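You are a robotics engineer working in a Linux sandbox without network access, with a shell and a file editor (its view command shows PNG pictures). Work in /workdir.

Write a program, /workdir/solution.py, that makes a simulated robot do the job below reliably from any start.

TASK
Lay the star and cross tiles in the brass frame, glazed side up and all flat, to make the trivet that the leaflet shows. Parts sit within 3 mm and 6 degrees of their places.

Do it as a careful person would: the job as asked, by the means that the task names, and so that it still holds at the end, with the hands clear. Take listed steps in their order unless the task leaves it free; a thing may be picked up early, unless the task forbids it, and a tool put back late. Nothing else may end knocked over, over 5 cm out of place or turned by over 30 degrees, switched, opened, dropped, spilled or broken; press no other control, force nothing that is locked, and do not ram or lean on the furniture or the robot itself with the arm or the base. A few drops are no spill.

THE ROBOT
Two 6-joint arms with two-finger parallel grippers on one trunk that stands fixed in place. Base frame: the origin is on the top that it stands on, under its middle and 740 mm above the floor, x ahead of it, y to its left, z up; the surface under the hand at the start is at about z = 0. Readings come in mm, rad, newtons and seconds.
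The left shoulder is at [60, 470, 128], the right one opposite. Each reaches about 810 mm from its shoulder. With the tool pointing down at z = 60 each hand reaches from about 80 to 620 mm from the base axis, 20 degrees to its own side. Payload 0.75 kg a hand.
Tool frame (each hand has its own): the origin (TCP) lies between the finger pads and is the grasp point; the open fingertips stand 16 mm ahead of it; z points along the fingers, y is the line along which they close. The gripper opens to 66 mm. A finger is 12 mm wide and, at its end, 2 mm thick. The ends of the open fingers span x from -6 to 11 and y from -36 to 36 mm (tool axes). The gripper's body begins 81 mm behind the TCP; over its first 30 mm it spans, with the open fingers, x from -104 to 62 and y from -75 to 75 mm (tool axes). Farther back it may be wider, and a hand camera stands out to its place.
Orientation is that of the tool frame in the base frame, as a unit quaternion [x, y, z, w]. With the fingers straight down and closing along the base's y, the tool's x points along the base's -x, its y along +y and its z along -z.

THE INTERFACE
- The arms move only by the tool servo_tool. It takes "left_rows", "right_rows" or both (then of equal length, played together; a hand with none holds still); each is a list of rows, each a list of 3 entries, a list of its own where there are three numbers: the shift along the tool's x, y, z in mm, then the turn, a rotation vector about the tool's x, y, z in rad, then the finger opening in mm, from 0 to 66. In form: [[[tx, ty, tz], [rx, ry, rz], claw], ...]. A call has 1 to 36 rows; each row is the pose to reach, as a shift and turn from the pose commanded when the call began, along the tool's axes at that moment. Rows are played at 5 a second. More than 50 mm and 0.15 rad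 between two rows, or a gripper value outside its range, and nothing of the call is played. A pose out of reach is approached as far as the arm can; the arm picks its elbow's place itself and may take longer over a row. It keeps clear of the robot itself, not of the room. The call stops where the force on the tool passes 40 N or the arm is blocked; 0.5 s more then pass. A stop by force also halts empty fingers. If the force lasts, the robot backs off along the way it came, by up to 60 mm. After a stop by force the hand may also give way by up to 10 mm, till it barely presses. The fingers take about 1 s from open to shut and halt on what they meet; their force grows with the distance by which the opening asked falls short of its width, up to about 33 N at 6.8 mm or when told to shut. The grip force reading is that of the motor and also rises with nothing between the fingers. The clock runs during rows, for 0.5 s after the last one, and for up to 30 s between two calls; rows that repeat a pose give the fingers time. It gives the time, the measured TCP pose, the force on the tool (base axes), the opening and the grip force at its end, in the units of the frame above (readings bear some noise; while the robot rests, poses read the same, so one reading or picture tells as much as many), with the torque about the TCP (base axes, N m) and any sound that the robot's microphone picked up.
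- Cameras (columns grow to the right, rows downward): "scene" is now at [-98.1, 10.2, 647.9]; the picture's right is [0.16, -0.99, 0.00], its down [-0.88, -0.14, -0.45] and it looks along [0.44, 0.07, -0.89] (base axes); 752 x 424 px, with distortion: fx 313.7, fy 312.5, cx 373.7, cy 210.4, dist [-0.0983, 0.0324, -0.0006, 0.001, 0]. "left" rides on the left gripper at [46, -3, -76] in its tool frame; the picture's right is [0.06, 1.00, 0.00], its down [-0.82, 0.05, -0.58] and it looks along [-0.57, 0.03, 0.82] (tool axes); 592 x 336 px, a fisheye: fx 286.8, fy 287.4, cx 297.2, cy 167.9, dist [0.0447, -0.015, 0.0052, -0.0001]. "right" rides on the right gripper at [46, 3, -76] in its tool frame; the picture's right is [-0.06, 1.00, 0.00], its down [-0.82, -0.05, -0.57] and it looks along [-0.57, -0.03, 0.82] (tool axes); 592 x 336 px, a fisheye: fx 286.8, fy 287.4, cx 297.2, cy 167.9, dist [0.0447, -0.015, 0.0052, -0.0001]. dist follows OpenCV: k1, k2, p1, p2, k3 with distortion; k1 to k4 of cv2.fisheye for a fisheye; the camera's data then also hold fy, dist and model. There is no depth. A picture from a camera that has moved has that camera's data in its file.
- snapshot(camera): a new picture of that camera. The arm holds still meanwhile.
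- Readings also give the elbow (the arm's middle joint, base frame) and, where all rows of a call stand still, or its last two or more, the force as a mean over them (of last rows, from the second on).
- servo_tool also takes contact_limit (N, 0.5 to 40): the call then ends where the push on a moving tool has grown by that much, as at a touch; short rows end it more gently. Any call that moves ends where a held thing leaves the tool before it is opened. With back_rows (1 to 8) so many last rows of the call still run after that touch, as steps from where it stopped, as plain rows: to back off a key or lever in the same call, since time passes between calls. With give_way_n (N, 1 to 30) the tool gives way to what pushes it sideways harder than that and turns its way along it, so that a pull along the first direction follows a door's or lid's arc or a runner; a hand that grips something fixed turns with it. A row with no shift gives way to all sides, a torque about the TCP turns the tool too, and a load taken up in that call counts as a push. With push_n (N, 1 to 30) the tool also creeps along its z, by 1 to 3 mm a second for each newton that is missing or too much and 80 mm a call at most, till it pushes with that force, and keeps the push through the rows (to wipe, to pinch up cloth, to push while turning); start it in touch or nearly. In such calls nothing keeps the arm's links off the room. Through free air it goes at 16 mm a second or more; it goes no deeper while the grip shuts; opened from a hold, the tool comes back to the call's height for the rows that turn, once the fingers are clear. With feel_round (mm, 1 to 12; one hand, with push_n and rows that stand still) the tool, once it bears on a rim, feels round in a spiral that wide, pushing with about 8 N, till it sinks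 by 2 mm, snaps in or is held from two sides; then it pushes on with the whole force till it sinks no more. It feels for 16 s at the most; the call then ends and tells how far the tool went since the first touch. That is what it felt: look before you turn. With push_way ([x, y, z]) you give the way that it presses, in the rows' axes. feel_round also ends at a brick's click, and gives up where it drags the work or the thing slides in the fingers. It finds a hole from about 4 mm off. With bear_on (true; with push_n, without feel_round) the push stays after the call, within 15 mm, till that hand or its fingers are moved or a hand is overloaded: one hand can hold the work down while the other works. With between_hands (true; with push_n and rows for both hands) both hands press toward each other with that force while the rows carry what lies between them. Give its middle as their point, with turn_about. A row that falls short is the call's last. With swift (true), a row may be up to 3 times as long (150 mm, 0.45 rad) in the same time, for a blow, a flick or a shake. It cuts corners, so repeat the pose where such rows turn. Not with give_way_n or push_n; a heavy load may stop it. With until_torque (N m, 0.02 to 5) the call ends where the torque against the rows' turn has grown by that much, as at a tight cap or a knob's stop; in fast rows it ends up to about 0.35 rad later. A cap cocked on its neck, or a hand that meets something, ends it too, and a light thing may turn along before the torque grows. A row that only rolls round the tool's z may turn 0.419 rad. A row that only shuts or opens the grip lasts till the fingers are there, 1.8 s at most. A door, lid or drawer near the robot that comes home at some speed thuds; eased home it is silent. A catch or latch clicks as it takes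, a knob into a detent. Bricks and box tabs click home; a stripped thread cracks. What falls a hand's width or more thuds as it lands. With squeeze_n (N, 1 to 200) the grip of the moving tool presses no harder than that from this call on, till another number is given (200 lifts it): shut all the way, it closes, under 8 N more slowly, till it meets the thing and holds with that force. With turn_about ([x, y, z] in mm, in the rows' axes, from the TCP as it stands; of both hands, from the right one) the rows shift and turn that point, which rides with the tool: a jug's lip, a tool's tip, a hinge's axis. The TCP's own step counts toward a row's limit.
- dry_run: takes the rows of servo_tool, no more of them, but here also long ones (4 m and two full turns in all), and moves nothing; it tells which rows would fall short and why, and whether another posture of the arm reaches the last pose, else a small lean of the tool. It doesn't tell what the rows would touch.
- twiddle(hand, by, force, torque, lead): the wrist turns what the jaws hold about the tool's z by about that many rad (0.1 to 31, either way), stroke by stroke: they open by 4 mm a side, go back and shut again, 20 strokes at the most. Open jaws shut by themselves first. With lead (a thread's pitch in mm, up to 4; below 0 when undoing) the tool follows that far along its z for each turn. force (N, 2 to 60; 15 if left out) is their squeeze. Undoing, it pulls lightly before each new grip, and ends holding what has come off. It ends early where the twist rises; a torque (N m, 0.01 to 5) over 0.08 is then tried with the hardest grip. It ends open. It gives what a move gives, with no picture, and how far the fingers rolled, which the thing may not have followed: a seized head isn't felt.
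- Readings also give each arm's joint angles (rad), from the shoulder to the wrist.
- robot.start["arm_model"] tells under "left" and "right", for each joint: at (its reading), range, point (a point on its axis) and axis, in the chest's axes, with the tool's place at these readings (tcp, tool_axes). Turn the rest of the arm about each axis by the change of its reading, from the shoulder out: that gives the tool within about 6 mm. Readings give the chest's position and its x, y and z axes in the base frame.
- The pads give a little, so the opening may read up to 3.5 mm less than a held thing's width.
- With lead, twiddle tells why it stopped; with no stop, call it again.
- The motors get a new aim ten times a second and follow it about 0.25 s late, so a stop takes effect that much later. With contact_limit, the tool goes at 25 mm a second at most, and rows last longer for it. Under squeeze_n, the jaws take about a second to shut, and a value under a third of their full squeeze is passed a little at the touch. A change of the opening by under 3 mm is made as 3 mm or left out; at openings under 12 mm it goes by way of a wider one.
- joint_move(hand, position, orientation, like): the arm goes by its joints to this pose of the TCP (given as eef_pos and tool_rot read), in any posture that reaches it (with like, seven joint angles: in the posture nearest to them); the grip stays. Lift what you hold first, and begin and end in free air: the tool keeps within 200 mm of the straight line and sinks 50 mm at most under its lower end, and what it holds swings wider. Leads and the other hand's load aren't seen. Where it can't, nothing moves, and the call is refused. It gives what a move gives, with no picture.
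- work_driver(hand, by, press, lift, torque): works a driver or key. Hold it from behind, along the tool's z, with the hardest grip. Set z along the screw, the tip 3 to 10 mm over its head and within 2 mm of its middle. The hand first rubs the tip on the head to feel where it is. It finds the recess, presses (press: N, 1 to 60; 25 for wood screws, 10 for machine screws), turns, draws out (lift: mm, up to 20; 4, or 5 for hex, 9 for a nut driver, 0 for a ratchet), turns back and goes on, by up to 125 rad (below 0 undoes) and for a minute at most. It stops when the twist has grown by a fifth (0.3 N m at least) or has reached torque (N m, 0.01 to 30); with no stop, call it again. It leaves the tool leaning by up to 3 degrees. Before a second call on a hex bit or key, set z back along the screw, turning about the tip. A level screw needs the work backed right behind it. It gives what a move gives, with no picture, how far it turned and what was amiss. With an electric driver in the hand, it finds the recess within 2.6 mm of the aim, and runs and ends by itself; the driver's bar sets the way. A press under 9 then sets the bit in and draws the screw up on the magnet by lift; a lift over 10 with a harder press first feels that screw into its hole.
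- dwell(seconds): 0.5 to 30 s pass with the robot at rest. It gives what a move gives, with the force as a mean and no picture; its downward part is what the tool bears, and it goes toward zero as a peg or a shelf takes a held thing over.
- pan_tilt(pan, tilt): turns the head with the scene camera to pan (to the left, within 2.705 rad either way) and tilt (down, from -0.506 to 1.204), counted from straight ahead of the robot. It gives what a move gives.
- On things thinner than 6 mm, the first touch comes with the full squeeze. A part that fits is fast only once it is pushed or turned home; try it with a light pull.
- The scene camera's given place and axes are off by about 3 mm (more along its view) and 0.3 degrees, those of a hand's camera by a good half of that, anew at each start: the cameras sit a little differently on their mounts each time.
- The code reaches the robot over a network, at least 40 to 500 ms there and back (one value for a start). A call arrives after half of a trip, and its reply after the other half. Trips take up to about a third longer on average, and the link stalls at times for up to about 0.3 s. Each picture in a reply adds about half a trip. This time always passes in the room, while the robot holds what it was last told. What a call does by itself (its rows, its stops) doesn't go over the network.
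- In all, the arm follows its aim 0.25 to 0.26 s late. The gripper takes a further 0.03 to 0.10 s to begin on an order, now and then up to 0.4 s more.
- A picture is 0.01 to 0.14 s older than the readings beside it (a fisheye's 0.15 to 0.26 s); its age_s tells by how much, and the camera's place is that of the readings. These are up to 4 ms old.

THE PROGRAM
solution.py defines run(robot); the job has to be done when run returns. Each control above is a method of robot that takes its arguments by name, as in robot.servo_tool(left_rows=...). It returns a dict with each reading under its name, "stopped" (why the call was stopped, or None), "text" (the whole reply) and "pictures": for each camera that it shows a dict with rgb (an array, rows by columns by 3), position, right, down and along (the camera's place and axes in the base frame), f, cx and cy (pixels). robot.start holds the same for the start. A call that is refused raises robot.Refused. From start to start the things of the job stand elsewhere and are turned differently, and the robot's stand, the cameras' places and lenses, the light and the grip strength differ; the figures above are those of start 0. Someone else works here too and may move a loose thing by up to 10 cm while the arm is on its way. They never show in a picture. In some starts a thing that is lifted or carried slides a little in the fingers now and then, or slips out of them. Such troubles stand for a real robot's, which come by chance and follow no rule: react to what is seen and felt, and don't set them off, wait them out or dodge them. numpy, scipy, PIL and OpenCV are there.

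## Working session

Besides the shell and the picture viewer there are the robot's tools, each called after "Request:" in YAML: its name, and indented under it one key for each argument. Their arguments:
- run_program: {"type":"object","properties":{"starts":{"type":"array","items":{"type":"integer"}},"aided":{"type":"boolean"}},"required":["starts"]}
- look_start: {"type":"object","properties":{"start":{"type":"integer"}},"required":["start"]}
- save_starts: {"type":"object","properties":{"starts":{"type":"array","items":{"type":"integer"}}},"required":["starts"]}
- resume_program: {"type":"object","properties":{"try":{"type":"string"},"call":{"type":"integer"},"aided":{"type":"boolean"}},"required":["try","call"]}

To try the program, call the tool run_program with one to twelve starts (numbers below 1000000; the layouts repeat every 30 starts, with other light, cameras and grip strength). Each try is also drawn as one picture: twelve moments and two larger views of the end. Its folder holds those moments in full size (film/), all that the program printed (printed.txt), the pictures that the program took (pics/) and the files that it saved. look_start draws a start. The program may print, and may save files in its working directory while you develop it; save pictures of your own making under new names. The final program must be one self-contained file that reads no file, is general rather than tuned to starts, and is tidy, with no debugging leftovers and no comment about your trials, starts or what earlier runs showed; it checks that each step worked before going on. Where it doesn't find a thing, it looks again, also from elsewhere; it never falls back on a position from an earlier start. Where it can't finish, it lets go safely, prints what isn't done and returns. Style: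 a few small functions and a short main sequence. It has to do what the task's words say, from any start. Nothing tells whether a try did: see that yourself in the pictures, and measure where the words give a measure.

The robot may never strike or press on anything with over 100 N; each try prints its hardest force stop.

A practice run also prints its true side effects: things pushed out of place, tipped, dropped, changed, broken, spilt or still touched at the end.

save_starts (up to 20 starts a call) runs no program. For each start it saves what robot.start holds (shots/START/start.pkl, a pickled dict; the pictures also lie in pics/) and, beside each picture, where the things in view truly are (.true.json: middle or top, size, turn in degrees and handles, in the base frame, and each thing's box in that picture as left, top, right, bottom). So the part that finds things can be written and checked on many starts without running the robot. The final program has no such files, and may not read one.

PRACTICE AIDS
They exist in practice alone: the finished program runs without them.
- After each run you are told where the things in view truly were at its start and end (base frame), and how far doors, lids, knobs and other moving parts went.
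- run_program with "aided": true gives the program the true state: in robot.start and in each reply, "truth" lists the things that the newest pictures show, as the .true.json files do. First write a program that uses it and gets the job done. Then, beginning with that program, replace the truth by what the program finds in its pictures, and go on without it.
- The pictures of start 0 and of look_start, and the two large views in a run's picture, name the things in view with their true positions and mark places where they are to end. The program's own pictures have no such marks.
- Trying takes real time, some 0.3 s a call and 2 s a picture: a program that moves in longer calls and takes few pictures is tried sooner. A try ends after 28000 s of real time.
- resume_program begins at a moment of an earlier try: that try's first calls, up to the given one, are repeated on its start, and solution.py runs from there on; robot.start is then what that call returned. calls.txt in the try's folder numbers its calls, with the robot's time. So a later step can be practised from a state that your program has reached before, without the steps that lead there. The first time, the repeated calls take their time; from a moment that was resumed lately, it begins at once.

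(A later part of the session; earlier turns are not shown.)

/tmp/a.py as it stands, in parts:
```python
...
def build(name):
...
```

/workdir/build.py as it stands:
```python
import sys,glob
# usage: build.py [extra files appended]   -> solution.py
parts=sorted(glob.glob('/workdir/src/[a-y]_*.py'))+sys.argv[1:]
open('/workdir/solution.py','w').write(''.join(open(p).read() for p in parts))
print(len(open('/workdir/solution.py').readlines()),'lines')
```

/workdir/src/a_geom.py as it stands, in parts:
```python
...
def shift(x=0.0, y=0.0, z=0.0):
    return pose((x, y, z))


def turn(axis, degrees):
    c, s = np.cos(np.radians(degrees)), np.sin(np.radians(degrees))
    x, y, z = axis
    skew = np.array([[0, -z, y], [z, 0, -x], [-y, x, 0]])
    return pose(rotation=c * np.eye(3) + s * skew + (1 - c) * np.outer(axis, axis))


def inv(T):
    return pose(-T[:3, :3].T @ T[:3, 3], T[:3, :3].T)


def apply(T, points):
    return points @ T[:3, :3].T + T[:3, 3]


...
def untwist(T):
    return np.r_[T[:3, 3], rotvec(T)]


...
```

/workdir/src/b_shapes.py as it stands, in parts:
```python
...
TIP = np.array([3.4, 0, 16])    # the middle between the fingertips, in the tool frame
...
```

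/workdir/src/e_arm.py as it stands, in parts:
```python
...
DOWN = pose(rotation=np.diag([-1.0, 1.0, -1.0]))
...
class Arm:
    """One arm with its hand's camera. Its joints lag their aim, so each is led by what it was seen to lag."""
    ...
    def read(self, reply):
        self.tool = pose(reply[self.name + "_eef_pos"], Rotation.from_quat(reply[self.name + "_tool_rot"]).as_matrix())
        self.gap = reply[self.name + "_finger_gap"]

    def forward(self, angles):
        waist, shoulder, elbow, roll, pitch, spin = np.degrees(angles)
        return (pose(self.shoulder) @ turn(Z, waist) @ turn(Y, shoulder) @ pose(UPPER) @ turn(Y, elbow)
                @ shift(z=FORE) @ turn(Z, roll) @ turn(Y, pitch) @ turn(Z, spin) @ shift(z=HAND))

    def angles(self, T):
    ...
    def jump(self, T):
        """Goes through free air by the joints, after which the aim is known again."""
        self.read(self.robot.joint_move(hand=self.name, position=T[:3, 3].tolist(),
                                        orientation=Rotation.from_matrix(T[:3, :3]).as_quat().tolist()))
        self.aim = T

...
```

Request:
run_program:
  starts: [0,23,34]
  aided: true

```text
start 0: the program ran to its end; ended at 262 s after 180 calls; force stops 0; side effects: none; picture: runs/008_start0/film.png
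truly, at the start (base frame, mm): brass trivet frame middle [215.0, -23.0, 10.0], turned -96.0 degrees; black corner tile middle [284.0, 281.0, 16.0], turned 90.0 degrees; teal edge tile middle [348.0, 289.0, 16.0], turned 10.0 degrees; blue star tile middle [190.0, 324.0, 16.0], turned -118.0 degrees; black corner tile middle [357.0, -213.0, 16.0], turned -78.0 degrees; teal edge tile middle [339.0, -307.0, 16.0], turned -147.0 degrees; white star tile middle [313.0, 192.0, 16.0], turned -173.0 degrees; black corner tile middle [391.0, 235.0, 16.0], turned -60.0 degrees; teal edge tile middle [412.0, 152.0, 16.0], turned 154.0 degrees; blue star tile middle [403.0, -438.0, 16.0], turned -39.0 degrees; black corner tile middle [257.0, -185.0, 16.0], turned -153.0 degrees; teal edge tile middle [422.0, -301.0, 16.0], turned -72.0 degrees; white star tile middle [251.0, -323.0, 16.0], turned 73.0 degrees; yellow cross tile middle [233.0, 120.0, 16.0], turned -74.0 degrees; red felt board middle [326.0, -311.0, 5.0], turned -93.0 degrees; trivet leaflet middle [571.0, 0.0, 133.0], turned -89.0 degrees
truly, at the end (base frame, mm): brass trivet frame middle [150.0, -58.0, 10.0], turned -96.0 degrees; black corner tile middle [284.0, 281.0, 16.0], turned 90.0 degrees; teal edge tile middle [348.0, 289.0, 16.0], turned 10.0 degrees; blue star tile middle [190.0, 324.0, 16.0], turned -118.0 degrees; black corner tile middle [357.0, -213.0, 16.0], turned -78.0 degrees; teal edge tile middle [339.0, -307.0, 16.0], turned -147.0 degrees; white star tile middle [313.0, 192.0, 16.0], turned -173.0 degrees; black corner tile middle [391.0, 235.0, 16.0], turned -60.0 degrees; teal edge tile middle [412.0, 152.0, 16.0], turned 154.0 degrees; blue star tile middle [403.0, -438.0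, 16.0], turned -39.0 degrees; black corner tile middle [257.0, -185.0, 16.0], turned -153.0 degrees; teal edge tile middle [422.0, -301.0, 16.0], turned -72.0 degrees; white star tile middle [251.0, -323.0, 16.0], turned 73.0 degrees; yellow cross tile middle [233.0, 120.0, 16.0], turned -74.0 degrees; brown felt board middle [301.0, 239.0, 5.0], turned -80.0 degrees; red felt board middle [326.0, -311.0, 5.0], turned -93.0 degrees

start 23: the program ran to its end; ended at 262 s after 179 calls; force stops 0; side effects: none; picture: runs/008_start23/film.png
truly, at the start (base frame, mm): brass trivet frame middle [230.0, -22.0, 10.0], turned -78.0 degrees; black corner tile middle [307.0, 201.0, 16.0], turned -41.0 degrees; teal edge tile middle [322.0, 306.0, 16.0], turned 165.0 degrees; blue star tile middle [202.0, 374.0, 16.0], turned -2.0 degrees; black corner tile middle [390.0, -417.0, 16.0], turned -167.0 degrees; teal edge tile middle [341.0, -329.0, 16.0], turned -94.0 degrees; white star tile middle [171.0, 241.0, 13.0], turned -118.0 degrees; black corner tile middle [380.0, 214.0, 16.0], turned -156.0 degrees; teal edge tile middle [400.0, 143.0, 16.0], turned 6.0 degrees; blue star tile middle [351.0, -180.0, 16.0], turned -113.0 degrees; black corner tile middle [235.0, -184.0, 16.0], turned -4.0 degrees; teal edge tile middle [421.0, -322.0, 16.0], turned -78.0 degrees; white star tile middle [269.0, -434.0, 13.0], turned -59.0 degrees; yellow cross tile middle [210.0, 132.0, 16.0], turned -110.0 degrees; brown felt board middle [295.0, 245.0, 5.0], turned -90.0 degrees; red felt board middle [315.0, -285.0, 5.0], turned -97.0 degrees
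truly, at the end (base frame, mm): brass trivet frame middle [230.0, -22.0, 10.0], turned -78.0 degrees; black corner tile middle [307.0, 201.0, 16.0], turned -41.0 degrees; teal edge tile middle [322.0, 306.0, 16.0], turned 165.0 degrees; blue star tile middle [202.0, 374.0, 16.0], turned -2.0 degrees; black corner tile middle [390.0, -417.0, 16.0], turned -167.0 degrees; teal edge tile middle [341.0, -329.0, 16.0], turned -94.0 degrees; white star tile middle [171.0, 241.0, 13.0], turned -118.0 degrees; black corner tile middle [380.0, 214.0, 16.0], turned -156.0 degrees; teal edge tile middle [400.0, 143.0, 16.0], turned 6.0 degrees; blue star tile middle [351.0, -180.0, 16.0], turned -113.0 degrees; black corner tile middle [235.0, -184.0, 16.0], turned -4.0 degrees; teal edge tile middle [421.0, -322.0, 16.0], turned -78.0 degrees; white star tile middle [269.0, -434.0, 13.0], turned -59.0 degrees; yellow cross tile middle [210.0, 132.0, 16.0], turned -110.0 degrees; brown felt board middle [295.0, 245.0, 5.0], turned -90.0 degrees; red felt board middle [315.0, -285.0, 5.0], turned -97.0 degrees

start 34: the program ran to its end; ended at 207 s after 165 calls; force stops 0; side effects: none; picture: runs/008_start34/film.png
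truly, at the start (base frame, mm): brass trivet frame middle [261.0, -25.0, 10.0], turned -83.0 degrees; black corner tile middle [362.0, 392.0, 16.0], turned 79.0 degrees; teal edge tile middle [385.0, 244.0, 16.0], turned -105.0 degrees; blue star tile middle [243.0, 342.0, 16.0], turned -90.0 degrees; black corner tile middle [428.0, -322.0, 7.0], turned -31.0 degrees; teal edge tile middle [426.0, -231.0, 7.0], turned -92.0 degrees; white star tile middle [243.0, 245.0, 16.0], turned -83.0 degrees; black corner tile middle [236.0, 410.0, 7.0], turned 62.0 degrees; teal edge tile middle [406.0, 149.0, 16.0], turned -10.0 degrees; blue star tile middle [406.0, -434.0, 13.0], turned 11.0 degrees; black corner tile middle [383.0, -155.0, 16.0], turned -155.0 degrees; teal edge tile middle [276.0, -429.0, 14.0], turned -54.0 degrees; white star tile middle [258.0, -182.0, 16.0], turned 175.0 degrees; yellow cross tile middle [214.0, 154.0, 16.0], turned -19.0 degrees; red felt board middle [290.0, -280.0, 5.0], turned -91.0 degrees; brown felt board middle [295.0, 245.0, 5.0], turned -90.0 degrees
truly, at the end (base frame, mm): brass trivet frame middle [261.0, -25.0, 10.0], turned -83.0 degrees; black corner tile middle [362.0, 392.0, 16.0], turned 79.0 degrees; teal edge tile middle [385.0, 244.0, 16.0], turned -105.0 degrees; blue star tile middle [243.0, 342.0, 16.0], turned -90.0 degrees; black corner tile middle [428.0, -322.0, 7.0], turned -31.0 degrees; teal edge tile middle [426.0, -231.0, 7.0], turned -92.0 degrees; white star tile middle [243.0, 245.0, 16.0], turned -83.0 degrees; black corner tile middle [236.0, 410.0, 7.0], turned 62.0 degrees; teal edge tile middle [406.0, 149.0, 16.0], turned -10.0 degrees; blue star tile middle [406.0, -434.0, 13.0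], turned 11.0 degrees; black corner tile middle [383.0, -155.0, 16.0], turned -155.0 degrees; teal edge tile middle [276.0, -429.0, 14.0], turned -54.0 degrees; white star tile middle [258.0, -182.0, 16.0], turned 175.0 degrees; yellow cross tile middle [214.0, 154.0, 16.0], turned -19.0 degrees; brown felt board middle [295.0, 245.0, 5.0], turned -90.0 degrees; red felt board middle [290.0, -280.0, 5.0], turned -91.0 degrees
```

```bash
cd /workdir && cat > /tmp/t3.py <<'EOF'
exec(open('/workdir/dev.py').read())
np.set_printoptions(precision=1,suppress=True,linewidth=200)
L=pickle.load(open(sys.argv[1],'rb'))
for e in L[:int(sys.argv[2])]:
    if e['tag']=='dwell': print('dwell',e['d'][:3]); continue
    f=lambda v:' '.join('%4d'%round(x*1000) for x in v)
    print('%-6s'%e['tag'],'err',' '.join('%5.1f'%x for x in apply(e['tool'],TIP)-apply(e['T'],TIP)),'| step',f(e['want']-e['q0']),'| miss',f(e['got']-e['want']),'| lead',f(e['aim']-e['got']))
EOF
python3 /tmp/t3.py runs/008_start0/log.pkl 66
```

```text
travel err  -1.0  -0.3   3.7 | step  -22 -175  231    1  -60  589 | miss   -5  -21    4    2   -1   -7 | lead    2  -15    1   -2   -4   11
down   err   0.1  -0.2   0.8 | step    5   83   89   -2 -153    7 | miss    1   -5    1   -3   -2   14 | lead    2    1    0    0   -2   -3
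down   err   0.2   1.1  -0.5 | step   -1    5   -1    3    2  -14 | miss    1    0    2    4   -1   -7 | lead    1    0  -17    0    6    3
down   err   0.4   0.9   0.5 | step   -1    0   -2   -4    1    7 | miss    1   -1   -1    4    3   -7 | lead    0    1  -16   -5    2    4
down   err  -0.1  -0.3   0.2 | step   -1    1    1   -4   -3    7 | miss   -1    0   -1    0    1   -3 | lead    3    1    1   -5   -3    6
fine   err  -0.5   0.2  -0.9 | step    0    0    0    6    4   11 | miss    2    1    3   -3   -2    6 | lead    1    0   -2    3    8    0
fine   err  -0.3   0.9   0.1 | step   -2   -1   -3    3    2   -6 | miss    0    4   -4    3    9    1 | lead    1   -4  -11    0   -2    2
fine   err  -0.5  -0.5   0.8 | step    0   -4    4   -3   -9   -1 | miss    0   -4    0   -4    1    2 | lead    0  -12    0   -2   -3    1
fine   err  -0.4  -0.7  -0.8 | step    0    4    0    4   -1   -2 | miss   -2    0    3   -2   -5    2 | lead    2    0   -2    1    2    0
fine   err  -0.2  -0.1  -0.9 | step    2    0   -3    2    5   -2 | miss    2    2    1   -3   -2    6 | lead    0   -2  -13    4    0   -6
fine   err  -0.2   0.9  -0.2 | step   -5    8   -3    4  -10  -46 | miss    0    1   -1    3    4   -4 | lead    0   -1  -12    2   -7   -1
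fine   err   0.9  -0.7   0.5 | step    0   -1    1   -3   -4    4 | miss    1    1   -3   -1   -1   -2 | lead    0  -13  -10    0   -6    2
fine   err  -0.6   0.3  -0.6 | step   -1   -1    3    1    1    2 | miss    0    0    2   -1   -1    5 | lead    1  -12   -2    2    1   -3
fine   err  -0.8   0.2  -0.4 | step    0    0   -2    1    1   -5 | miss   -1   -1    2   -1    0   -4 | lead    2  -11  -14    2    1    2
fine   err   0.2  -0.2   0.2 | step    1    1   -2    1    0    4 | miss    0    0   -1    0    0   -3 | lead    1  -12  -14    1    0    0
fine   err   0.7  -0.2   0.5 | step   -6   -7    4   -1    0   25 | miss   -2    0   -1    3   -1   -4 | lead    2  -12   -1   -1    1    4
fine   err   0.5  -0.1   0.5 | step    2    0    1   -3    1    4 | miss   -2   -1   -1    3   -1   -4 | lead    2  -11    0   -3    1    9
fine   err  -1.2   0.3  -0.8 | step    2    1    1   -3    1    4 | miss   -1    1    2   -2    1   10 | lead    2   -2   -3   -1   -1   -1
fine   err   0.3  -0.5  -0.2 | step    1   -1   -2    2   -1  -10 | miss   -1    3   -2    0    0    1 | lead    2   -4  -12    3   -5    2
fine   err   0.8  -0.5  -0.4 | step    1   -3    2    0    0   -1 | miss    0    3   -1    0   -3    1 | lead    1  -15    1    2   -3    1
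fine   err  -0.6   0.4  -0.1 | step    9   -3  -11    1   22   13 | miss    2   -1    1   -2    2   -3 | lead    0  -15  -13    3    0    2
fine   err   0.9  -0.0   0.2 | step   -2    1   -1    2   -2    3 | miss    1    0   -1    2   -2    0 | lead    1  -15  -12    1   -3    2
fine   err   1.4  -0.2   0.9 | step   -1    0    1   -2    2    0 | miss    0   -3   -1    3   -3   -1 | lead    2  -13  -12   -5    3    3
fine   err  -0.8   0.1  -0.1 | step    0    3    1   -3    3    1 | miss    2   -3    3   -4    0    4 | lead    0    1   -1   -1    3   -2
fine   err  -0.6   1.0  -1.5 | step   -2    3   -3    4    0   -4 | miss    2    6    1    0    3    0 | lead   -1   -5  -13    1    0    2
dwell [-0.4 -0.1 -0.3]
down2  err   0.7  -0.6   0.9 | step   -1   16   23    0  -46    1 | miss    1    0   -4   -1    2   -1 | lead   -1   -5    3    2   -5    3
down2  err  -0.1  -0.4  -0.0 | step   -1    0    4    1   -2    1 | miss   -2    1   -1    0    1   -4 | lead    1   -6    4    1   -6    6
up     err  -0.5   0.8  -0.9 | step    2  -83 -115   -1  197    6 | miss    0    1    3    2    0   -4 | lead    0  -15  -16   -3    3    2
travel err  -0.1   0.5  -1.2 | step -564  977 -1299   -9  316  230 | miss    1    3   -2   -3    4    4 | lead   -3   -9  -14    1   -1   -2
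down   err  -0.7   0.7  -1.3 | step   -1   11  111    3 -127   -4 | miss   -1   -3   10    0   -7    2 | lead   -2   -5   -6    1    1    0
down   err  -0.3  -0.7  -2.1 | step    1    3  -10    0    7   -2 | miss   -1    6   -3    1    0    1 | lead   -1  -11  -10    0   -1   -1
down   err  -0.1  -0.9  -2.3 | step    1   -6    3   -1    0   -1 | miss   -1    7   -5    1    0    1 | lead    1  -22   -1    0   -1   -2
down   err  -0.5   0.5  -3.3 | step    1   -7    5   -1    0   -1 | miss   -1    4    4    2   -2   -6 | lead    3  -27   -5   -1    2    4
down   err   0.4   1.0  -3.4 | step    1   -4   -4   -2    2    6 | miss    1    5    2    1    0   -2 | lead    2  -32  -13    0   -1    1
fine   err   0.9   0.4  -1.2 | step   -2   -9    7   -5  -14   -1 | miss    0    5   -5    4    5   -2 | lead   -2  -37    0   -5   -4    3
fine   err  -0.1  -0.5  -0.6 | step    0   -5    5   -4   -5    2 | miss    0    2   -1   -2   -1   -2 | lead   -2  -39    1   -3   -3    3
fine   err  -0.2  -0.2  -0.3 | step    0   -2    1    2    1    2 | miss    0    0    1   -2   -1    5 | lead   -2  -39    1    2    1   -2
fine   err  -0.3   0.2   0.6 | step    3   -5    4    1    5   -1 | miss    0   -3    3    0   -2    1 | lead    2  -36   -2    3    3   -2
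fine   err  -0.1   0.7   0.8 | step    0    3   -3    0    2   -1 | miss    0   -4    4    1   -1    0 | lead    2   -7  -17    1    4   -2
fine   err   0.1   0.1   0.7 | step    0    4   -4   -1    1    0 | miss   -1    1   -4    2    5    0 | lead    2   -8  -13   -5   -1   -1
fine   err  -0.0  -0.5  -1.8 | step    1   -1    4   -2   -5    0 | miss   -1    1    4    2   -8   -1 | lead    3   -8   -7   -8    5   -1
fine   err  -0.3  -1.1  -0.6 | step    1   -1   -4   -2    8    1 | miss   -1    3   -3    0   -2   -6 | lead    3  -10  -10   -8    1    4
fine   err  -0.5   0.6  -1.0 | step    7   14  -19   -7   29   22 | miss    0   -1    6   -2   -3   -5 | lead    3   -7  -16   -6    4    3
fine   err   0.8   0.7  -0.2 | step    0    1   -6    2    3    5 | miss    1    0    1    3    0    4 | lead    2   -7  -17    0    4   -1
fine   err   0.6   0.2  -0.3 | step   -1    0   -1   -3    0   -4 | miss    2    2   -2   -2    1    4 | lead    1   -8  -15   -4    3    0
fine   err   0.3   0.8  -0.2 | step   -2   -2    2    2   -1   -4 | miss    2    0    1   -3    2    4 | lead   -4  -36   -7    3    3   -5
fine   err  -0.5   0.3   0.3 | step   -2    0   -1    3   -2   -4 | miss   -2    1   -3    3    6   -2 | lead   -2  -37   -4    0   -3   -2
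fine   err  -0.8   0.1  -0.5 | step    0   11  -32   -7   23    6 | miss    0    1    0   -2    2    0 | lead   -2   -8  -15   -1    2   -1
fine   err   0.4  -1.1   1.2 | step    0   -1    0    2   -2    0 | miss   -1    0   -5    1    0    0 | lead   -2  -37  -11   -2   -3   -1
fine   err   0.5  -1.6   1.5 | step    1    0    5   -1    0    0 | miss   -2   -1   -4    3   -3   -1 | lead   -1  -36   -4   -5    0    0
fine   err   0.2  -1.0   0.8 | step    2    1    4   -3    3    1 | miss    1   -2    0   -2   -5    1 | lead    2  -35   -4   -2    6   -3
fine   err  -0.9   1.4   0.5 | step   -1    2    0    2    5   -1 | miss    1   -3    4   -3    4   -2 | lead    2   -5   -8    2    3    0
dwell [0.1 0.  0.4]
down2  err   1.2  -0.3  -0.6 | step   -1   10   20    3  -34    3 | miss    1    8  -12    1    9   -4 | lead    1  -12    8    1  -12    0
down2  err  -0.7   0.4  -4.0 | step   -1   -8   12   -1   -9    4 | miss   -2    1   12    3  -12   -2 | lead    0  -38   -4   -5    0    3
down2  err  -0.3  -0.7   0.7 | step    2   -1  -12   -3   12    2 | miss   -2   -2    2    1   -4   -1 | lead    4  -35  -17   -7    6    4
down2  err  -0.3  -0.2   2.2 | step    2    2   -2   -1    4    1 | miss    0   -3   -2   -2    4    1 | lead    3   -9  -14   -4    3    3
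down2  err   1.2  -0.5   0.9 | step    0    3    2    2   -4   -1 | miss    0   -2    0    4   -3    2 | lead    4   -8   -3   -4    3   -1
up     err   0.9   1.4  -1.8 | step    0  -15 -141   -4  161   -4 | miss    2   -8   20    0  -14   -2 | lead    1  -28  -34   -5   17    1
travel err  -0.5   0.6   0.7 | step  491 -412  665   15 -273 -784 | miss    2   -1    0   -4    4    4 | lead    1  -26   -3    0   -1   -3
down   err  -0.1   0.0   2.7 | step   -2   43   80    4 -125   -4 | miss    1   -6   -1   -2    3   -1 | lead    0   -2   -3    2   -3   -1
down   err   0.6   0.3  -0.2 | step   -1    6    1    2   -3    1 | miss    0    1    0    3   -1   -2 | lead   -1   -3   -3    0   -3    5
down   err  -0.3  -0.1  -1.4 | step    0   -1    0   -3    1    2 | miss    1    3    0   -3    0    6 | lead   -2   -5   -3   -2   -3   -1
down   err   0.4  -0.0  -0.6 | step   -1   -3    0    3    0   -6 | miss    1    1    1   -2   -3   -1 | lead   -2  -27   -4    1   -1   -1
down   err  -2.1   2.1  -0.4 | step   -1   -1   -1    2    3    1 | miss    1   -1    3   -1   10   -1 | lead   -2  -25   -6    3    7    0
```

```bash
cd /workdir && cat > exp/stairs.py <<'EOF'


def run(robot):
    import pickle
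    log = []
    arms = [Arm(robot, "left"), Arm(robot, "right")]
    base = {}
    for arm, T in zip(arms, (shift(420, 90, 90) @ turn(Z, -40) @ DOWN, shift(250, -250, 90) @ turn(Z, 40) @ DOWN)):
        arm.jump(shift(z=60) @ T); arm.jump(T); base[arm.name] = arm.angles(T)
    def go(seq, tag):
        rows = {}
        for arm in arms:
            aims = [arm.forward(base[arm.name] + d) for d in seq]
            rows[arm.name + "_rows"] = [[s[:3].tolist(), s[3:].tolist(), 66] for s in [untwist(inv(arm.aim) @ a) for a in aims]]
            arm.aim = aims[-1]
        r = robot.servo_tool(**rows)
        for arm in arms:
            arm.read(r)
            q = np.array(r[arm.name + "_joint angles"])[[0, 1, 3, 4, 5, 6]] * ([-1, 1, 1, -1, 1, -1] if arm.name == "left" else 1)
            log.append(dict(tag=tag, h=arm.name, d=seq[-1].copy(), q=q - base[arm.name], qi=arm.angles(arm.tool) - base[arm.name], f=r[arm.name + "_ft_force"]))
    d = np.zeros(6)
    for j, size, n in ((1, 0.004, 16), (2, 0.003, 14), (4, 0.002, 10), (0, 0.001, 10)):
        for s in [-1] * n + [1] * n:
            d[j] += s * size
            go([d.copy()] * 2, "j%d" % j)
    for j, big in ((1, 0.045), (2, 0.03), (4, 0.015)):
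        for s in (-1, 1, -1, 1):
            d[j] += s * big
            go([d.copy()] * 2, "big%d" % j)
        for s in (-1, 1, -1, 1):
            seq = [d + np.eye(6)[j] * s * big * k / 6 for k in (1, 2, 3, 4, 5, 6, 6)]
            d = seq[-1].copy()
            go(seq, "slow%d" % j)
    pickle.dump(log, open("log.pkl", "wb"))
EOF
python3 build.py exp/stairs.py
```

```text
498 lines
```

Request:
run_program:
  starts: [23]
  aided: true

```text
start 23: the program ran to its end; ended at 179 s after 128 calls; force stops 0; side effects: none; picture: runs/009_start23/film.png
truly, at the start (base frame, mm): brass trivet frame middle [230.0, -22.0, 10.0], turned -78.0 degrees; black corner tile middle [307.0, 201.0, 16.0], turned -41.0 degrees; teal edge tile middle [322.0, 306.0, 16.0], turned 165.0 degrees; blue star tile middle [202.0, 374.0, 16.0], turned -2.0 degrees; black corner tile middle [390.0, -417.0, 16.0], turned -167.0 degrees; teal edge tile middle [341.0, -329.0, 16.0], turned -94.0 degrees; white star tile middle [171.0, 241.0, 13.0], turned -118.0 degrees; black corner tile middle [380.0, 214.0, 16.0], turned -156.0 degrees; teal edge tile middle [400.0, 143.0, 16.0], turned 6.0 degrees; blue star tile middle [351.0, -180.0, 16.0], turned -113.0 degrees; black corner tile middle [235.0, -184.0, 16.0], turned -4.0 degrees; teal edge tile middle [421.0, -322.0, 16.0], turned -78.0 degrees; white star tile middle [269.0, -434.0, 13.0], turned -59.0 degrees; yellow cross tile middle [210.0, 132.0, 16.0], turned -110.0 degrees; brown felt board middle [295.0, 245.0, 5.0], turned -90.0 degrees; red felt board middle [315.0, -285.0, 5.0], turned -97.0 degrees
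truly, at the end (base frame, mm): brass trivet frame middle [230.0, -22.0, 10.0], turned -78.0 degrees; black corner tile middle [307.0, 201.0, 16.0], turned -41.0 degrees; teal edge tile middle [322.0, 306.0, 16.0], turned 165.0 degrees; blue star tile middle [202.0, 374.0, 16.0], turned -2.0 degrees; black corner tile middle [390.0, -417.0, 16.0], turned -167.0 degrees; teal edge tile middle [341.0, -329.0, 16.0], turned -94.0 degrees; white star tile middle [171.0, 241.0, 13.0], turned -118.0 degrees; black corner tile middle [380.0, 214.0, 16.0], turned -156.0 degrees; teal edge tile middle [400.0, 143.0, 16.0], turned 6.0 degrees; blue star tile middle [351.0, -180.0, 16.0], turned -113.0 degrees; black corner tile middle [235.0, -184.0, 16.0], turned -4.0 degrees; teal edge tile middle [421.0, -322.0, 16.0], turned -78.0 degrees; white star tile middle [269.0, -434.0, 13.0], turned -59.0 degrees; yellow cross tile middle [210.0, 132.0, 16.0], turned -110.0 degrees; red felt board middle [315.0, -285.0, 5.0], turned -97.0 degrees; trivet leaflet middle [566.0, -2.0, 133.0], turned -87.0 degrees
```

```bash
cd /workdir && cat > /tmp/t4.py <<'EOF'
exec(open('/workdir/dev.py').read())
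L=pickle.load(open('runs/009_start23/log.pkl','rb'))
im=np.full((700,1400,3),255,np.uint8)
for r,h in enumerate(('left','right')):
    for c,j in enumerate((1,2,4,0)):
        E=[e for e in L if e['h']==h and e['tag']=='j%d'%j]
        P=np.array([(e['d'][j],e['q'][j]) for e in E])*1000
        print(h,j,'cmd',P[:,0].round().astype(int).tolist()); print('     got',P[:,1].round().astype(int).tolist())
        o=[k for k in range(6) if k!=j]
        print('     others range',np.ptp(np.array([e['q'] for e in E])*1000,axis=0).round().astype(int).tolist())
    for e in L:
        if e['h']==h and e['tag'][0] in 'bs': print(h,e['tag'],(e['d']*1000).round().astype(int).tolist(),(e['q']*1000).round().astype(int).tolist())
EOF
python3 /tmp/t4.py
```

```text
left 1 cmd [-4, -8, -12, -16, -20, -24, -28, -32, -36, -40, -44, -48, -52, -56, -60, -64, -60, -56, -52, -48, -44, -40, -36, -32, -28, -24, -20, -16, -12, -8, -4, 0]
     got [9, 9, 9, 9, 9, 9, 9, 7, 4, 2, -12, -12, -14, -23, -26, -26, -28, -28, -28, -28, -28, -28, -28, -28, -28, -24, -19, -17, -10, -7, -5, 2]
     others range [0, 37, 19, 4, 12, 5]
left 2 cmd [-3, -6, -9, -12, -15, -18, -21, -24, -27, -30, -33, -36, -39, -42, -39, -36, -33, -30, -27, -24, -21, -18, -15, -12, -9, -6, -3, 0]
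     got [20, 13, 11, 11, 7, 6, 4, -10, -10, -12, -17, -17, -22, -22, -21, -21, -19, -15, -15, -12, -12, -8, -1, 6, 6, 6, 13, 18]
     others range [1, 9, 42, 4, 9, 2]
left 4 cmd [-2, -4, -6, -8, -10, -12, -14, -16, -18, -20, -18, -16, -14, -12, -10, -8, -6, -4, -2, 0]
     got [-8, -8, -8, -8, -8, -17, -17, -17, -17, -17, -15, -15, -15, -17, -17, -10, -10, -10, -8, -8]
     others range [1, 1, 7, 0, 9, 0]
left 0 cmd [-1, -2, -3, -4, -5, -6, -7, -8, -9, -10, -9, -8, -7, -6, -5, -4, -3, -2, -1, 0]
     got [-1, -1, -1, -5, -5, -5, -8, -8, -10, -10, -10, -10, -10, -10, -8, -7, -5, -5, -5, -1]
     others range [9, 0, 3, 4, 7, 7]
left big1 [0, -45, 0, 0, 0, 0] [-1, -14, 21, 0, -3, 2]
left big1 [0, 0, 0, 0, 0, 0] [-1, 2, 23, 0, -6, 2]
left big1 [0, -45, 0, 0, 0, 0] [-1, -16, 23, 0, -6, 2]
left big1 [0, 0, 0, 0, 0, 0] [-1, 7, 16, 0, -4, 2]
left slow1 [0, -45, 0, 0, 0, 0] [-1, -10, 14, 0, -1, 2]
left slow1 [0, 0, 0, 0, 0, 0] [-1, 0, 16, 0, -6, 2]
left slow1 [0, -45, 0, 0, 0, 0] [-1, -10, 14, 0, -1, 4]
left slow1 [0, 0, 0, 0, 0, 0] [0, -2, 21, 0, -8, 4]
left big2 [0, 0, -30, 0, 0, 0] [-1, 4, -5, 0, -3, 4]
left big2 [0, 0, 0, 0, 0, 0] [-1, 5, 7, 0, -4, 4]
left big2 [0, 0, -30, 0, 0, 0] [-1, 7, -14, 0, -4, 4]
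left big2 [0, 0, 0, 0, 0, 0] [-1, 7, 6, 0, -4, 4]
left slow2 [0, 0, -30, 0, 0, 0] [-1, 9, -15, -2, 1, 4]
left slow2 [0, 0, 0, 0, 0, 0] [-1, 9, 13, 2, -6, 2]
left slow2 [0, 0, -30, 0, 0, 0] [-1, 9, -10, 0, -3, 2]
left slow2 [0, 0, 0, 0, 0, 0] [-1, 9, 13, 0, -6, 2]
left big4 [0, 0, 0, 0, -15, 0] [-1, 9, 14, 0, -13, 2]
left big4 [0, 0, 0, 0, 0, 0] [-1, 9, 14, 0, -8, 2]
left big4 [0, 0, 0, 0, -15, 0] [-1, 9, 14, 0, -15, 2]
left big4 [0, 0, 0, 0, 0, 0] [-1, 9, 14, 0, -10, 2]
left slow4 [0, 0, 0, 0, -15, 0] [-1, 9, 13, -2, -17, 2]
left slow4 [0, 0, 0, 0, 0, 0] [-1, 9, 16, 0, -11, 2]
left slow4 [0, 0, 0, 0, -15, 0] [-1, 11, 14, -2, -15, 2]
left slow4 [0, 0, 0, 0, 0, 0] [-1, 11, 14, -2, -8, 2]
right 1 cmd [-4, -8, -12, -16, -20, -24, -28, -32, -36, -40, -44, -48, -52, -56, -60, -64, -60, -56, -52, -48, -44, -40, -36, -32, -28, -24, -20, -16, -12, -8, -4, 0]
     got [3, 3, 3, 3, -4, -6, -6, -15, -17, -24, -25, -32, -34, -43, -43, -46, -48, -48, -48, -48, -46, -41, -39, -34, -32, -24, -20, -18, -11, -10, -4, -4]
     others range [0, 51, 9, 4, 7, 4]
right 2 cmd [-3, -6, -9, -12, -15, -18, -21, -24, -27, -30, -33, -36, -39, -42, -39, -36, -33, -30, -27, -24, -21, -18, -15, -12, -9, -6, -3, 0]
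     got [8, 8, 5, 5, -1, -2, -8, -9, -11, -18, -20, -22, -23, -30, -30, -30, -27, -27, -23, -18, -15, -13, -9, -6, -6, -4, 1, 6]
     others range [7, 9, 38, 4, 9, 9]
right 4 cmd [-2, -4, -6, -8, -10, -12, -14, -16, -18, -20, -18, -16, -14, -12, -10, -8, -6, -4, -2, 0]
     got [-4, -4, -4, -4, -4, -11, -11, -13, -13, -16, -16, -16, -16, -16, -13, -13, -13, -1, -1, -1]
     others range [1, 0, 4, 3, 15, 5]
right 0 cmd [-1, -2, -3, -4, -5, -6, -7, -8, -9, -10, -9, -8, -7, -6, -5, -4, -3, -2, -1, 0]
     got [1, 1, 1, 1, 1, 1, 1, 1, -3, -3, -3, -3, -3, -3, -3, -3, -3, -1, -1, -1]
     others range [4, 0, 2, 2, 2, 11]
right big1 [0, -45, 0, 0, 0, 0] [1, -31, 10, 0, -1, 2]
right big1 [0, 0, 0, 0, 0, 0] [1, 1, 10, 0, -2, 4]
right big1 [0, -45, 0, 0, 0, 0] [1, -27, 10, 0, -1, -3]
right big1 [0, 0, 0, 0, 0, 0] [-3, 1, 10, 0, -1, -6]
right slow1 [0, -45, 0, 0, 0, 0] [-1, -29, 10, 0, 1, -3]
right slow1 [0, 0, 0, 0, 0, 0] [-1, -4, 10, 0, -1, 1]
right slow1 [0, -45, 0, 0, 0, 0] [1, -31, 10, 0, 1, 1]
right slow1 [0, 0, 0, 0, 0, 0] [1, -4, 12, 0, -4, 2]
right big2 [0, 0, -30, 0, 0, 0] [1, -1, -8, 0, -2, 2]
right big2 [0, 0, 0, 0, 0, 0] [1, -1, 8, 0, -2, 2]
right big2 [0, 0, -30, 0, 0, 0] [1, -1, -9, 0, 1, 2]
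right big2 [0, 0, 0, 0, 0, 0] [1, -1, 8, 0, 1, 4]
right slow2 [0, 0, -30, 0, 0, 0] [1, 4, -16, 0, 3, 4]
right slow2 [0, 0, 0, 0, 0, 0] [1, 4, 3, -2, 1, 4]
right slow2 [0, 0, -30, 0, 0, 0] [1, 4, -11, -2, 1, 2]
right slow2 [0, 0, 0, 0, 0, 0] [1, 4, 8, 0, -1, 2]
right big4 [0, 0, 0, 0, -15, 0] [1, 4, 10, 0, -2, 2]
right big4 [0, 0, 0, 0, 0, 0] [1, 4, 10, -2, -2, 2]
right big4 [0, 0, 0, 0, -15, 0] [1, 4, 10, -2, -4, 2]
right big4 [0, 0, 0, 0, 0, 0] [1, 4, 10, 0, -1, 1]
right slow4 [0, 0, 0, 0, -15, 0] [1, 4, 10, 0, -13, 1]
right slow4 [0, 0, 0, 0, 0, 0] [1, 4, 10, 2, -1, -1]
right slow4 [0, 0, 0, 0, -15, 0] [2, 4, 10, -3, -9, 6]
right slow4 [0, 0, 0, 0, 0, 0] [1, 4, 10, 0, -6, 1]
```

```bash
cd /workdir
cat > exp/runup.py <<'EOF'


def run(robot):
    import pickle
    rng = np.random.default_rng(0)
    log = []
    arms = [Arm(robot, "left"), Arm(robot, "right")]
    base = {}
    for arm, T in zip(arms, (shift(420, 110, 75) @ turn(Z, -40) @ DOWN, shift(330, -230, 75) @ turn(Z, 40) @ DOWN)):
        arm.jump(shift(z=60) @ T); arm.jump(T); base[arm.name] = T
    def go(f, tag):
        rows = {}
        for arm in arms:
            aims = [arm.forward(q) for q in f(arm)]
            rows[arm.name + "_rows"] = [[s[:3].tolist(), s[3:].tolist(), 66] for s in [untwist(inv(arm.aim) @ a) for a in aims]]
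            arm.aim = aims[-1]
        r = robot.servo_tool(**rows)
        for arm in arms:
            arm.read(r)
            log.append(dict(tag=tag, h=arm.name, lag=arm.angles(arm.tool) - arm.angles(arm.aim), e=apply(arm.tool, TIP) - apply(arm.aim, TIP), aim=arm.aim))
    for n, m in ((1, 1), (2, 2), (4, 4), (7, 7)):
        for k in range(12):
            J = shift(*rng.normal(0, 2, 3))
            def runup(arm):
                q = arm.angles(J @ base[arm.name]); b = arm.angles(shift(z=32) @ J @ base[arm.name]) - np.array([0.02, 0, 0, 0.03, 0, 0.03])
                now = arm.angles(arm.aim)
                return [(now + b) / 2, b, b] + [b + (q - b) * s for s in np.linspace(0, 1, n + 1)[1:]] + [q] if n > 1 else [(now + b) / 2, b, b, q, q]
            try: go(runup, "up%d" % n)
            except robot.Refused as e: print(e); return
            def down(arm):
                return [arm.angles(shift(z=-12 * s) @ J @ base[arm.name]) for s in list(np.linspace(0, 1, m + 1)[1:]) + [1]]
            go(down, "down%d" % m)
    pickle.dump(log, open("log.pkl", "wb"))
EOF
python3 build.py exp/runup.py; cat > /tmp/t5.py <<'EOF'
exec(open('/workdir/dev.py').read())
np.set_printoptions(precision=1,suppress=True,linewidth=200)
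for p in sys.argv[1:]:
  L=pickle.load(open(p,'rb'))
  for h in('left','right'):
    for tag in sorted({e['tag'] for e in L}):
        E=[e for e in L if e['h']==h and e['tag']==tag]
        lag=np.array([e['lag'] for e in E])*1000; er=np.array([e['e'] for e in E])
        a=np.arctan2(E[0]['aim'][1,3]-(470 if h=='left' else -470),E[0]['aim'][0,3]-60); er=er@turn(Z,np.degrees(a))[:3,:3]
        print(h,'%-6s'%tag,'lag',lag.mean(0),'sd',lag.std(0),'| rad,tan,z',er.mean(0),'sd',er.std(0))
EOF
```

```text
497 lines
```

Request:
run_program:
  starts: [23,41]
  aided: true

```text
start 23: the program ran to its end; ended at 208 s after 100 calls; force stops 0; side effects: none; picture: runs/010_start23/film.png
truly, at the start (base frame, mm): brass trivet frame middle [230.0, -22.0, 10.0], turned -78.0 degrees; black corner tile middle [307.0, 201.0, 16.0], turned -41.0 degrees; teal edge tile middle [322.0, 306.0, 16.0], turned 165.0 degrees; blue star tile middle [202.0, 374.0, 16.0], turned -2.0 degrees; black corner tile middle [390.0, -417.0, 16.0], turned -167.0 degrees; teal edge tile middle [341.0, -329.0, 16.0], turned -94.0 degrees; white star tile middle [171.0, 241.0, 13.0], turned -118.0 degrees; black corner tile middle [380.0, 214.0, 16.0], turned -156.0 degrees; teal edge tile middle [400.0, 143.0, 16.0], turned 6.0 degrees; blue star tile middle [351.0, -180.0, 16.0], turned -113.0 degrees; black corner tile middle [235.0, -184.0, 16.0], turned -4.0 degrees; teal edge tile middle [421.0, -322.0, 16.0], turned -78.0 degrees; white star tile middle [269.0, -434.0, 13.0], turned -59.0 degrees; yellow cross tile middle [210.0, 132.0, 16.0], turned -110.0 degrees; brown felt board middle [295.0, 245.0, 5.0], turned -90.0 degrees; red felt board middle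 [315.0, -285.0, 5.0], turned -97.0 degrees
truly, at the end (base frame, mm): brass trivet frame middle [230.0, -22.0, 10.0], turned -78.0 degrees; black corner tile middle [307.0, 201.0, 16.0], turned -41.0 degrees; teal edge tile middle [322.0, 306.0, 16.0], turned 165.0 degrees; blue star tile middle [202.0, 374.0, 16.0], turned -2.0 degrees; black corner tile middle [390.0, -417.0, 16.0], turned -167.0 degrees; teal edge tile middle [341.0, -329.0, 16.0], turned -94.0 degrees; white star tile middle [171.0, 241.0, 13.0], turned -118.0 degrees; black corner tile middle [380.0, 214.0, 16.0], turned -156.0 degrees; teal edge tile middle [400.0, 143.0, 16.0], turned 6.0 degrees; blue star tile middle [351.0, -180.0, 16.0], turned -113.0 degrees; black corner tile middle [235.0, -184.0, 16.0], turned -4.0 degrees; teal edge tile middle [421.0, -322.0, 16.0], turned -78.0 degrees; white star tile middle [269.0, -434.0, 13.0], turned -59.0 degrees; yellow cross tile middle [210.0, 132.0, 16.0], turned -110.0 degrees; red felt board middle [315.0, -285.0, 5.0], turned -97.0 degrees; trivet leaflet middle [566.0, -2.0, 133.0], turned -87.0 degrees

start 41: the program ran to its end; ended at 194 s after 100 calls; force stops 0; side effects: none; picture: runs/010_start41/film.png
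truly, at the start (base frame, mm): brass trivet frame middle [228.0, -17.0, 10.0], turned -96.0 degrees; black corner tile middle [421.0, 286.0, 7.0], turned -137.0 degrees; teal edge tile middle [325.0, 257.0, 16.0], turned -138.0 degrees; blue star tile middle [271.0, 372.0, 16.0], turned 56.0 degrees; black corner tile middle [200.0, -123.0, 16.0], turned -172.0 degrees; teal edge tile middle [413.0, -194.0, 12.0], turned 95.0 degrees; white star tile middle [181.0, 264.0, 16.0], turned 90.0 degrees; black corner tile middle [405.0, 385.0, 7.0], turned 114.0 degrees; teal edge tile middle [404.0, 111.0, 16.0], turned 92.0 degrees; blue star tile middle [316.0, -315.0, 16.0], turned -161.0 degrees; black corner tile middle [404.0, -271.0, 16.0], turned -101.0 degrees; teal edge tile middle [413.0, -366.0, 16.0], turned -155.0 degrees; white star tile middle [253.0, -418.0, 15.0], turned 105.0 degrees; yellow cross tile middle [183.0, 151.0, 16.0], turned -143.0 degrees; red felt board middle [298.0, -269.0, 5.0], turned -86.0 degrees; trivet leaflet middle [556.0, -66.0, 133.0], turned -87.0 degrees
truly, at the end (base frame, mm): brass trivet frame middle [228.0, -17.0, 10.0], turned -96.0 degrees; black corner tile middle [421.0, 286.0, 7.0], turned -137.0 degrees; teal edge tile middle [325.0, 257.0, 16.0], turned -138.0 degrees; blue star tile middle [271.0, 372.0, 16.0], turned 56.0 degrees; black corner tile middle [200.0, -123.0, 16.0], turned -172.0 degrees; teal edge tile middle [413.0, -194.0, 12.0], turned 95.0 degrees; white star tile middle [181.0, 264.0, 16.0], turned 90.0 degrees; black corner tile middle [405.0, 385.0, 7.0], turned 114.0 degrees; teal edge tile middle [404.0, 111.0, 16.0], turned 92.0 degrees; blue star tile middle [316.0, -315.0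, 16.0], turned -161.0 degrees; black corner tile middle [404.0, -271.0, 16.0], turned -101.0 degrees; teal edge tile middle [413.0, -366.0, 16.0], turned -155.0 degrees; white star tile middle [253.0, -418.0, 15.0], turned 105.0 degrees; yellow cross tile middle [183.0, 151.0, 16.0], turned -143.0 degrees; red felt board middle [298.0, -269.0, 5.0], turned -86.0 degrees; brown felt board middle [278.0, 243.0, 5.0], turned -93.0 degrees
```

```bash
cd /workdir && python3 /tmp/t5.py runs/010_start*/log.pkl
```

```text
left down1  lag [ 1.8  5.5  2.4 -2.8  4.1 -1.4] sd [1.5 1.9 3.2 2.1 2.9 3.2] | rad,tan,z [-2.1  0.3 -3.4] sd [0.6 0.7 0.8]
left down2  lag [-0.2  6.4  1.7 -3.7  4.6 -0.7] sd [1.6 2.4 4.1 3.1 4.2 3.1] | rad,tan,z [-2.  -0.9 -3.7] sd [0.4 0.7 0.8]
left down4  lag [-1.   6.4  2.  -2.8  2.9 -2.4] sd [1.7 1.2 2.5 2.2 2.  3.5] | rad,tan,z [-1.7 -1.1 -3.8] sd [0.4 0.6 0.6]
left down7  lag [-0.9  6.4  0.7 -3.3  5.3 -2.8] sd [1.4 2.3 4.1 2.8 3.4 2.4] | rad,tan,z [-1.9 -1.2 -3.4] sd [0.4 0.4 0.3]
left up1    lag [ 1.8  9.9  3.  -3.5  3.4 -1.5] sd [1.5 3.6 5.7 2.2 4.  2.5] | rad,tan,z [-2.3  0.2 -5.8] sd [1.  0.7 1.4]
left up2    lag [-0.5 10.   2.7 -4.   3.5 -2.2] sd [1.3 3.1 4.7 2.3 4.  2.5] | rad,tan,z [-2.2 -1.1 -5.8] sd [0.9 0.7 2. ]
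left up4    lag [-1.8 11.1  3.4 -3.5  1.7 -2.8] sd [2.1 4.7 3.2 2.2 3.3 3.7] | rad,tan,z [-2.1 -1.6 -6.6] sd [0.6 0.9 2.4]
left up7    lag [-1.8  9.6  1.5 -3.3  4.  -3.4] sd [1.5 3.  3.8 2.6 3.2 1.9] | rad,tan,z [-2.  -1.6 -5.2] sd [0.5 0.7 1.1]
right down1  lag [-3.3  2.6  0.8 -2.9  3.5 -3.9] sd [2.5 2.  2.1 1.5 2.6 4.5] | rad,tan,z [-1.3 -1.7 -1.1] sd [0.5 0.8 0.9]
right down2  lag [-1.   2.9 -1.  -3.8  6.   0.4] sd [2.3 2.1 2.7 2.9 2.8 3.8] | rad,tan,z [-1.2 -1.1 -0.8] sd [0.6 1.  0.4]
right down4  lag [-2.1  2.7  1.2 -3.3  3.4 -1.9] sd [1.4 1.7 2.1 2.1 2.7 3.6] | rad,tan,z [-1.4 -1.4 -1.2] sd [0.5 0.3 0.3]
right down7  lag [-1.6  3.8 -0.6 -1.9  5.2 -0.5] sd [1.4 2.1 1.6 1.9 2.6 3.9] | rad,tan,z [-1.2 -0.9 -1.2] sd [0.3 0.4 0.5]
right up1    lag [-3.4  2.4  0.5 -3.8  3.6 -4.4] sd [2.8 2.  3.2 1.9 2.7 5.2] | rad,tan,z [-1.1 -2.  -1. ] sd [0.9 0.8 0.6]
right up2    lag [-1.1  3.7  0.5 -4.7  3.9 -0.3] sd [2.2 3.  3.1 2.8 3.4 3.9] | rad,tan,z [-1.3 -1.3 -1.4] sd [0.7 0.9 0.8]
right up4    lag [-2.7  1.2  2.5 -3.9  3.6 -2.9] sd [1.2 2.3 2.8 2.  3.5 3.2] | rad,tan,z [-1.7 -1.7 -1.1] sd [0.5 0.5 0.6]
right up7    lag [-2.2  4.   0.3 -2.7  4.1 -0.6] sd [1.9 2.3 3.9 2.6 4.  4.1] | rad,tan,z [-1.3 -1.3 -1.5] sd [0.6 0.5 0.7]
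left down1  lag [ 1.1  4.9  2.1 -2.   2.6 -1.7] sd [3.2 4.6 9.2 1.4 5.9 3.7] | rad,tan,z [-1.6  0.1 -3.1] sd [1.3 1.5 1.7]
left down2  lag [-0.4  6.5 -0.7 -2.6  3.9 -2. ] sd [2.  2.1 4.4 1.8 3.1 2.5] | rad,tan,z [-1.2 -0.7 -3. ] sd [0.6 1.  0.5]
left down4  lag [-1.6  7.1 -0.3 -2.6  4.  -2.3] sd [1.1 1.9 2.4 1.7 3.8 2.3] | rad,tan,z [-1.4 -1.4 -3.5] sd [0.5 0.7 0.9]
left down7  lag [-0.9  5.8  0.8 -2.5  2.8 -1.8] sd [1.2 2.1 3.1 1.8 1.9 2.7] | rad,tan,z [-1.3 -1.  -3.1] sd [0.5 0.7 0.8]
left up1    lag [ 1.3  9.5  4.2 -2.6  1.8 -2.3] sd [ 2.9  3.8 12.2  0.9  7.1  3.2] | rad,tan,z [-2.3  0.1 -6. ] sd [2.  1.4 3.6]
left up2    lag [-0.3 12.6 -1.3 -3.1  3.4 -2.9] sd [2.3 5.  8.2 2.  6.5 2. ] | rad,tan,z [-1.3 -0.8 -6. ] sd [1.1 1.1 2.8]
left up4    lag [-1.7 10.3 -0.7 -2.6  4.  -2.9] sd [1.2 4.4 7.4 1.7 6.4 2.7] | rad,tan,z [-1.4 -1.4 -5. ] sd [0.8 0.8 2.2]
left up7    lag [-1.8  9.4  1.2 -2.7  2.5 -3.4] sd [1.4 4.3 4.6 2.1 3.  2.4] | rad,tan,z [-1.6 -1.5 -5.1] sd [0.8 0.7 2.6]
right down1  lag [ 0.5 -0.   3.5 -2.5  2.4 -0.8] sd [3.3 3.6 4.5 2.3 4.7 4.2] | rad,tan,z [-1.8 -0.3 -0.9] sd [1.1 1.2 1.1]
right down2  lag [ 1.2  2.   0.1 -2.9  3.7  0.3] sd [2.6 2.  3.7 2.9 3.9 3.7] | rad,tan,z [-1.  -0.1 -0.7] sd [0.6 0.6 0.8]
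right down4  lag [-0.9  2.5 -0.8 -1.8  4.3 -3.3] sd [2.1 2.  3.2 2.8 3.9 3.7] | rad,tan,z [-0.8 -0.7 -0.7] sd [0.7 0.6 0.5]
right down7  lag [ 0.4  4.  -2.  -1.2  4.8 -1.7] sd [2.  2.3 3.6 3.2 4.6 3.6] | rad,tan,z [-0.6 -0.1 -0.9] sd [0.5 0.4 0.7]
right up1    lag [-0.1 -0.2  3.4 -3.3  2.3 -1.3] sd [3.6 3.7 4.8 2.3 5.8 4.6] | rad,tan,z [-1.7 -0.7 -0.8] sd [1.  1.3 1.5]
right up2    lag [ 0.9  1.4  1.  -4.3  2.9  1. ] sd [2.8 3.5 4.2 3.3 3.8 4.3] | rad,tan,z [-1.1 -0.5 -0.8] sd [1.  0.7 1. ]
right up4    lag [-2.5  2.3 -1.2 -1.9  4.7 -4.3] sd [1.8 2.2 2.9 2.9 3.5 3.5] | rad,tan,z [-0.7 -1.3 -0.5] sd [0.7 0.4 0.8]
right up7    lag [-0.3  4.2 -0.9 -2.6  3.1 -0.5] sd [2.3 3.2 3.1 3.7 3.1 4.7] | rad,tan,z [-0.6 -0.6 -1.3] sd [0.6 0.5 0.8]
```

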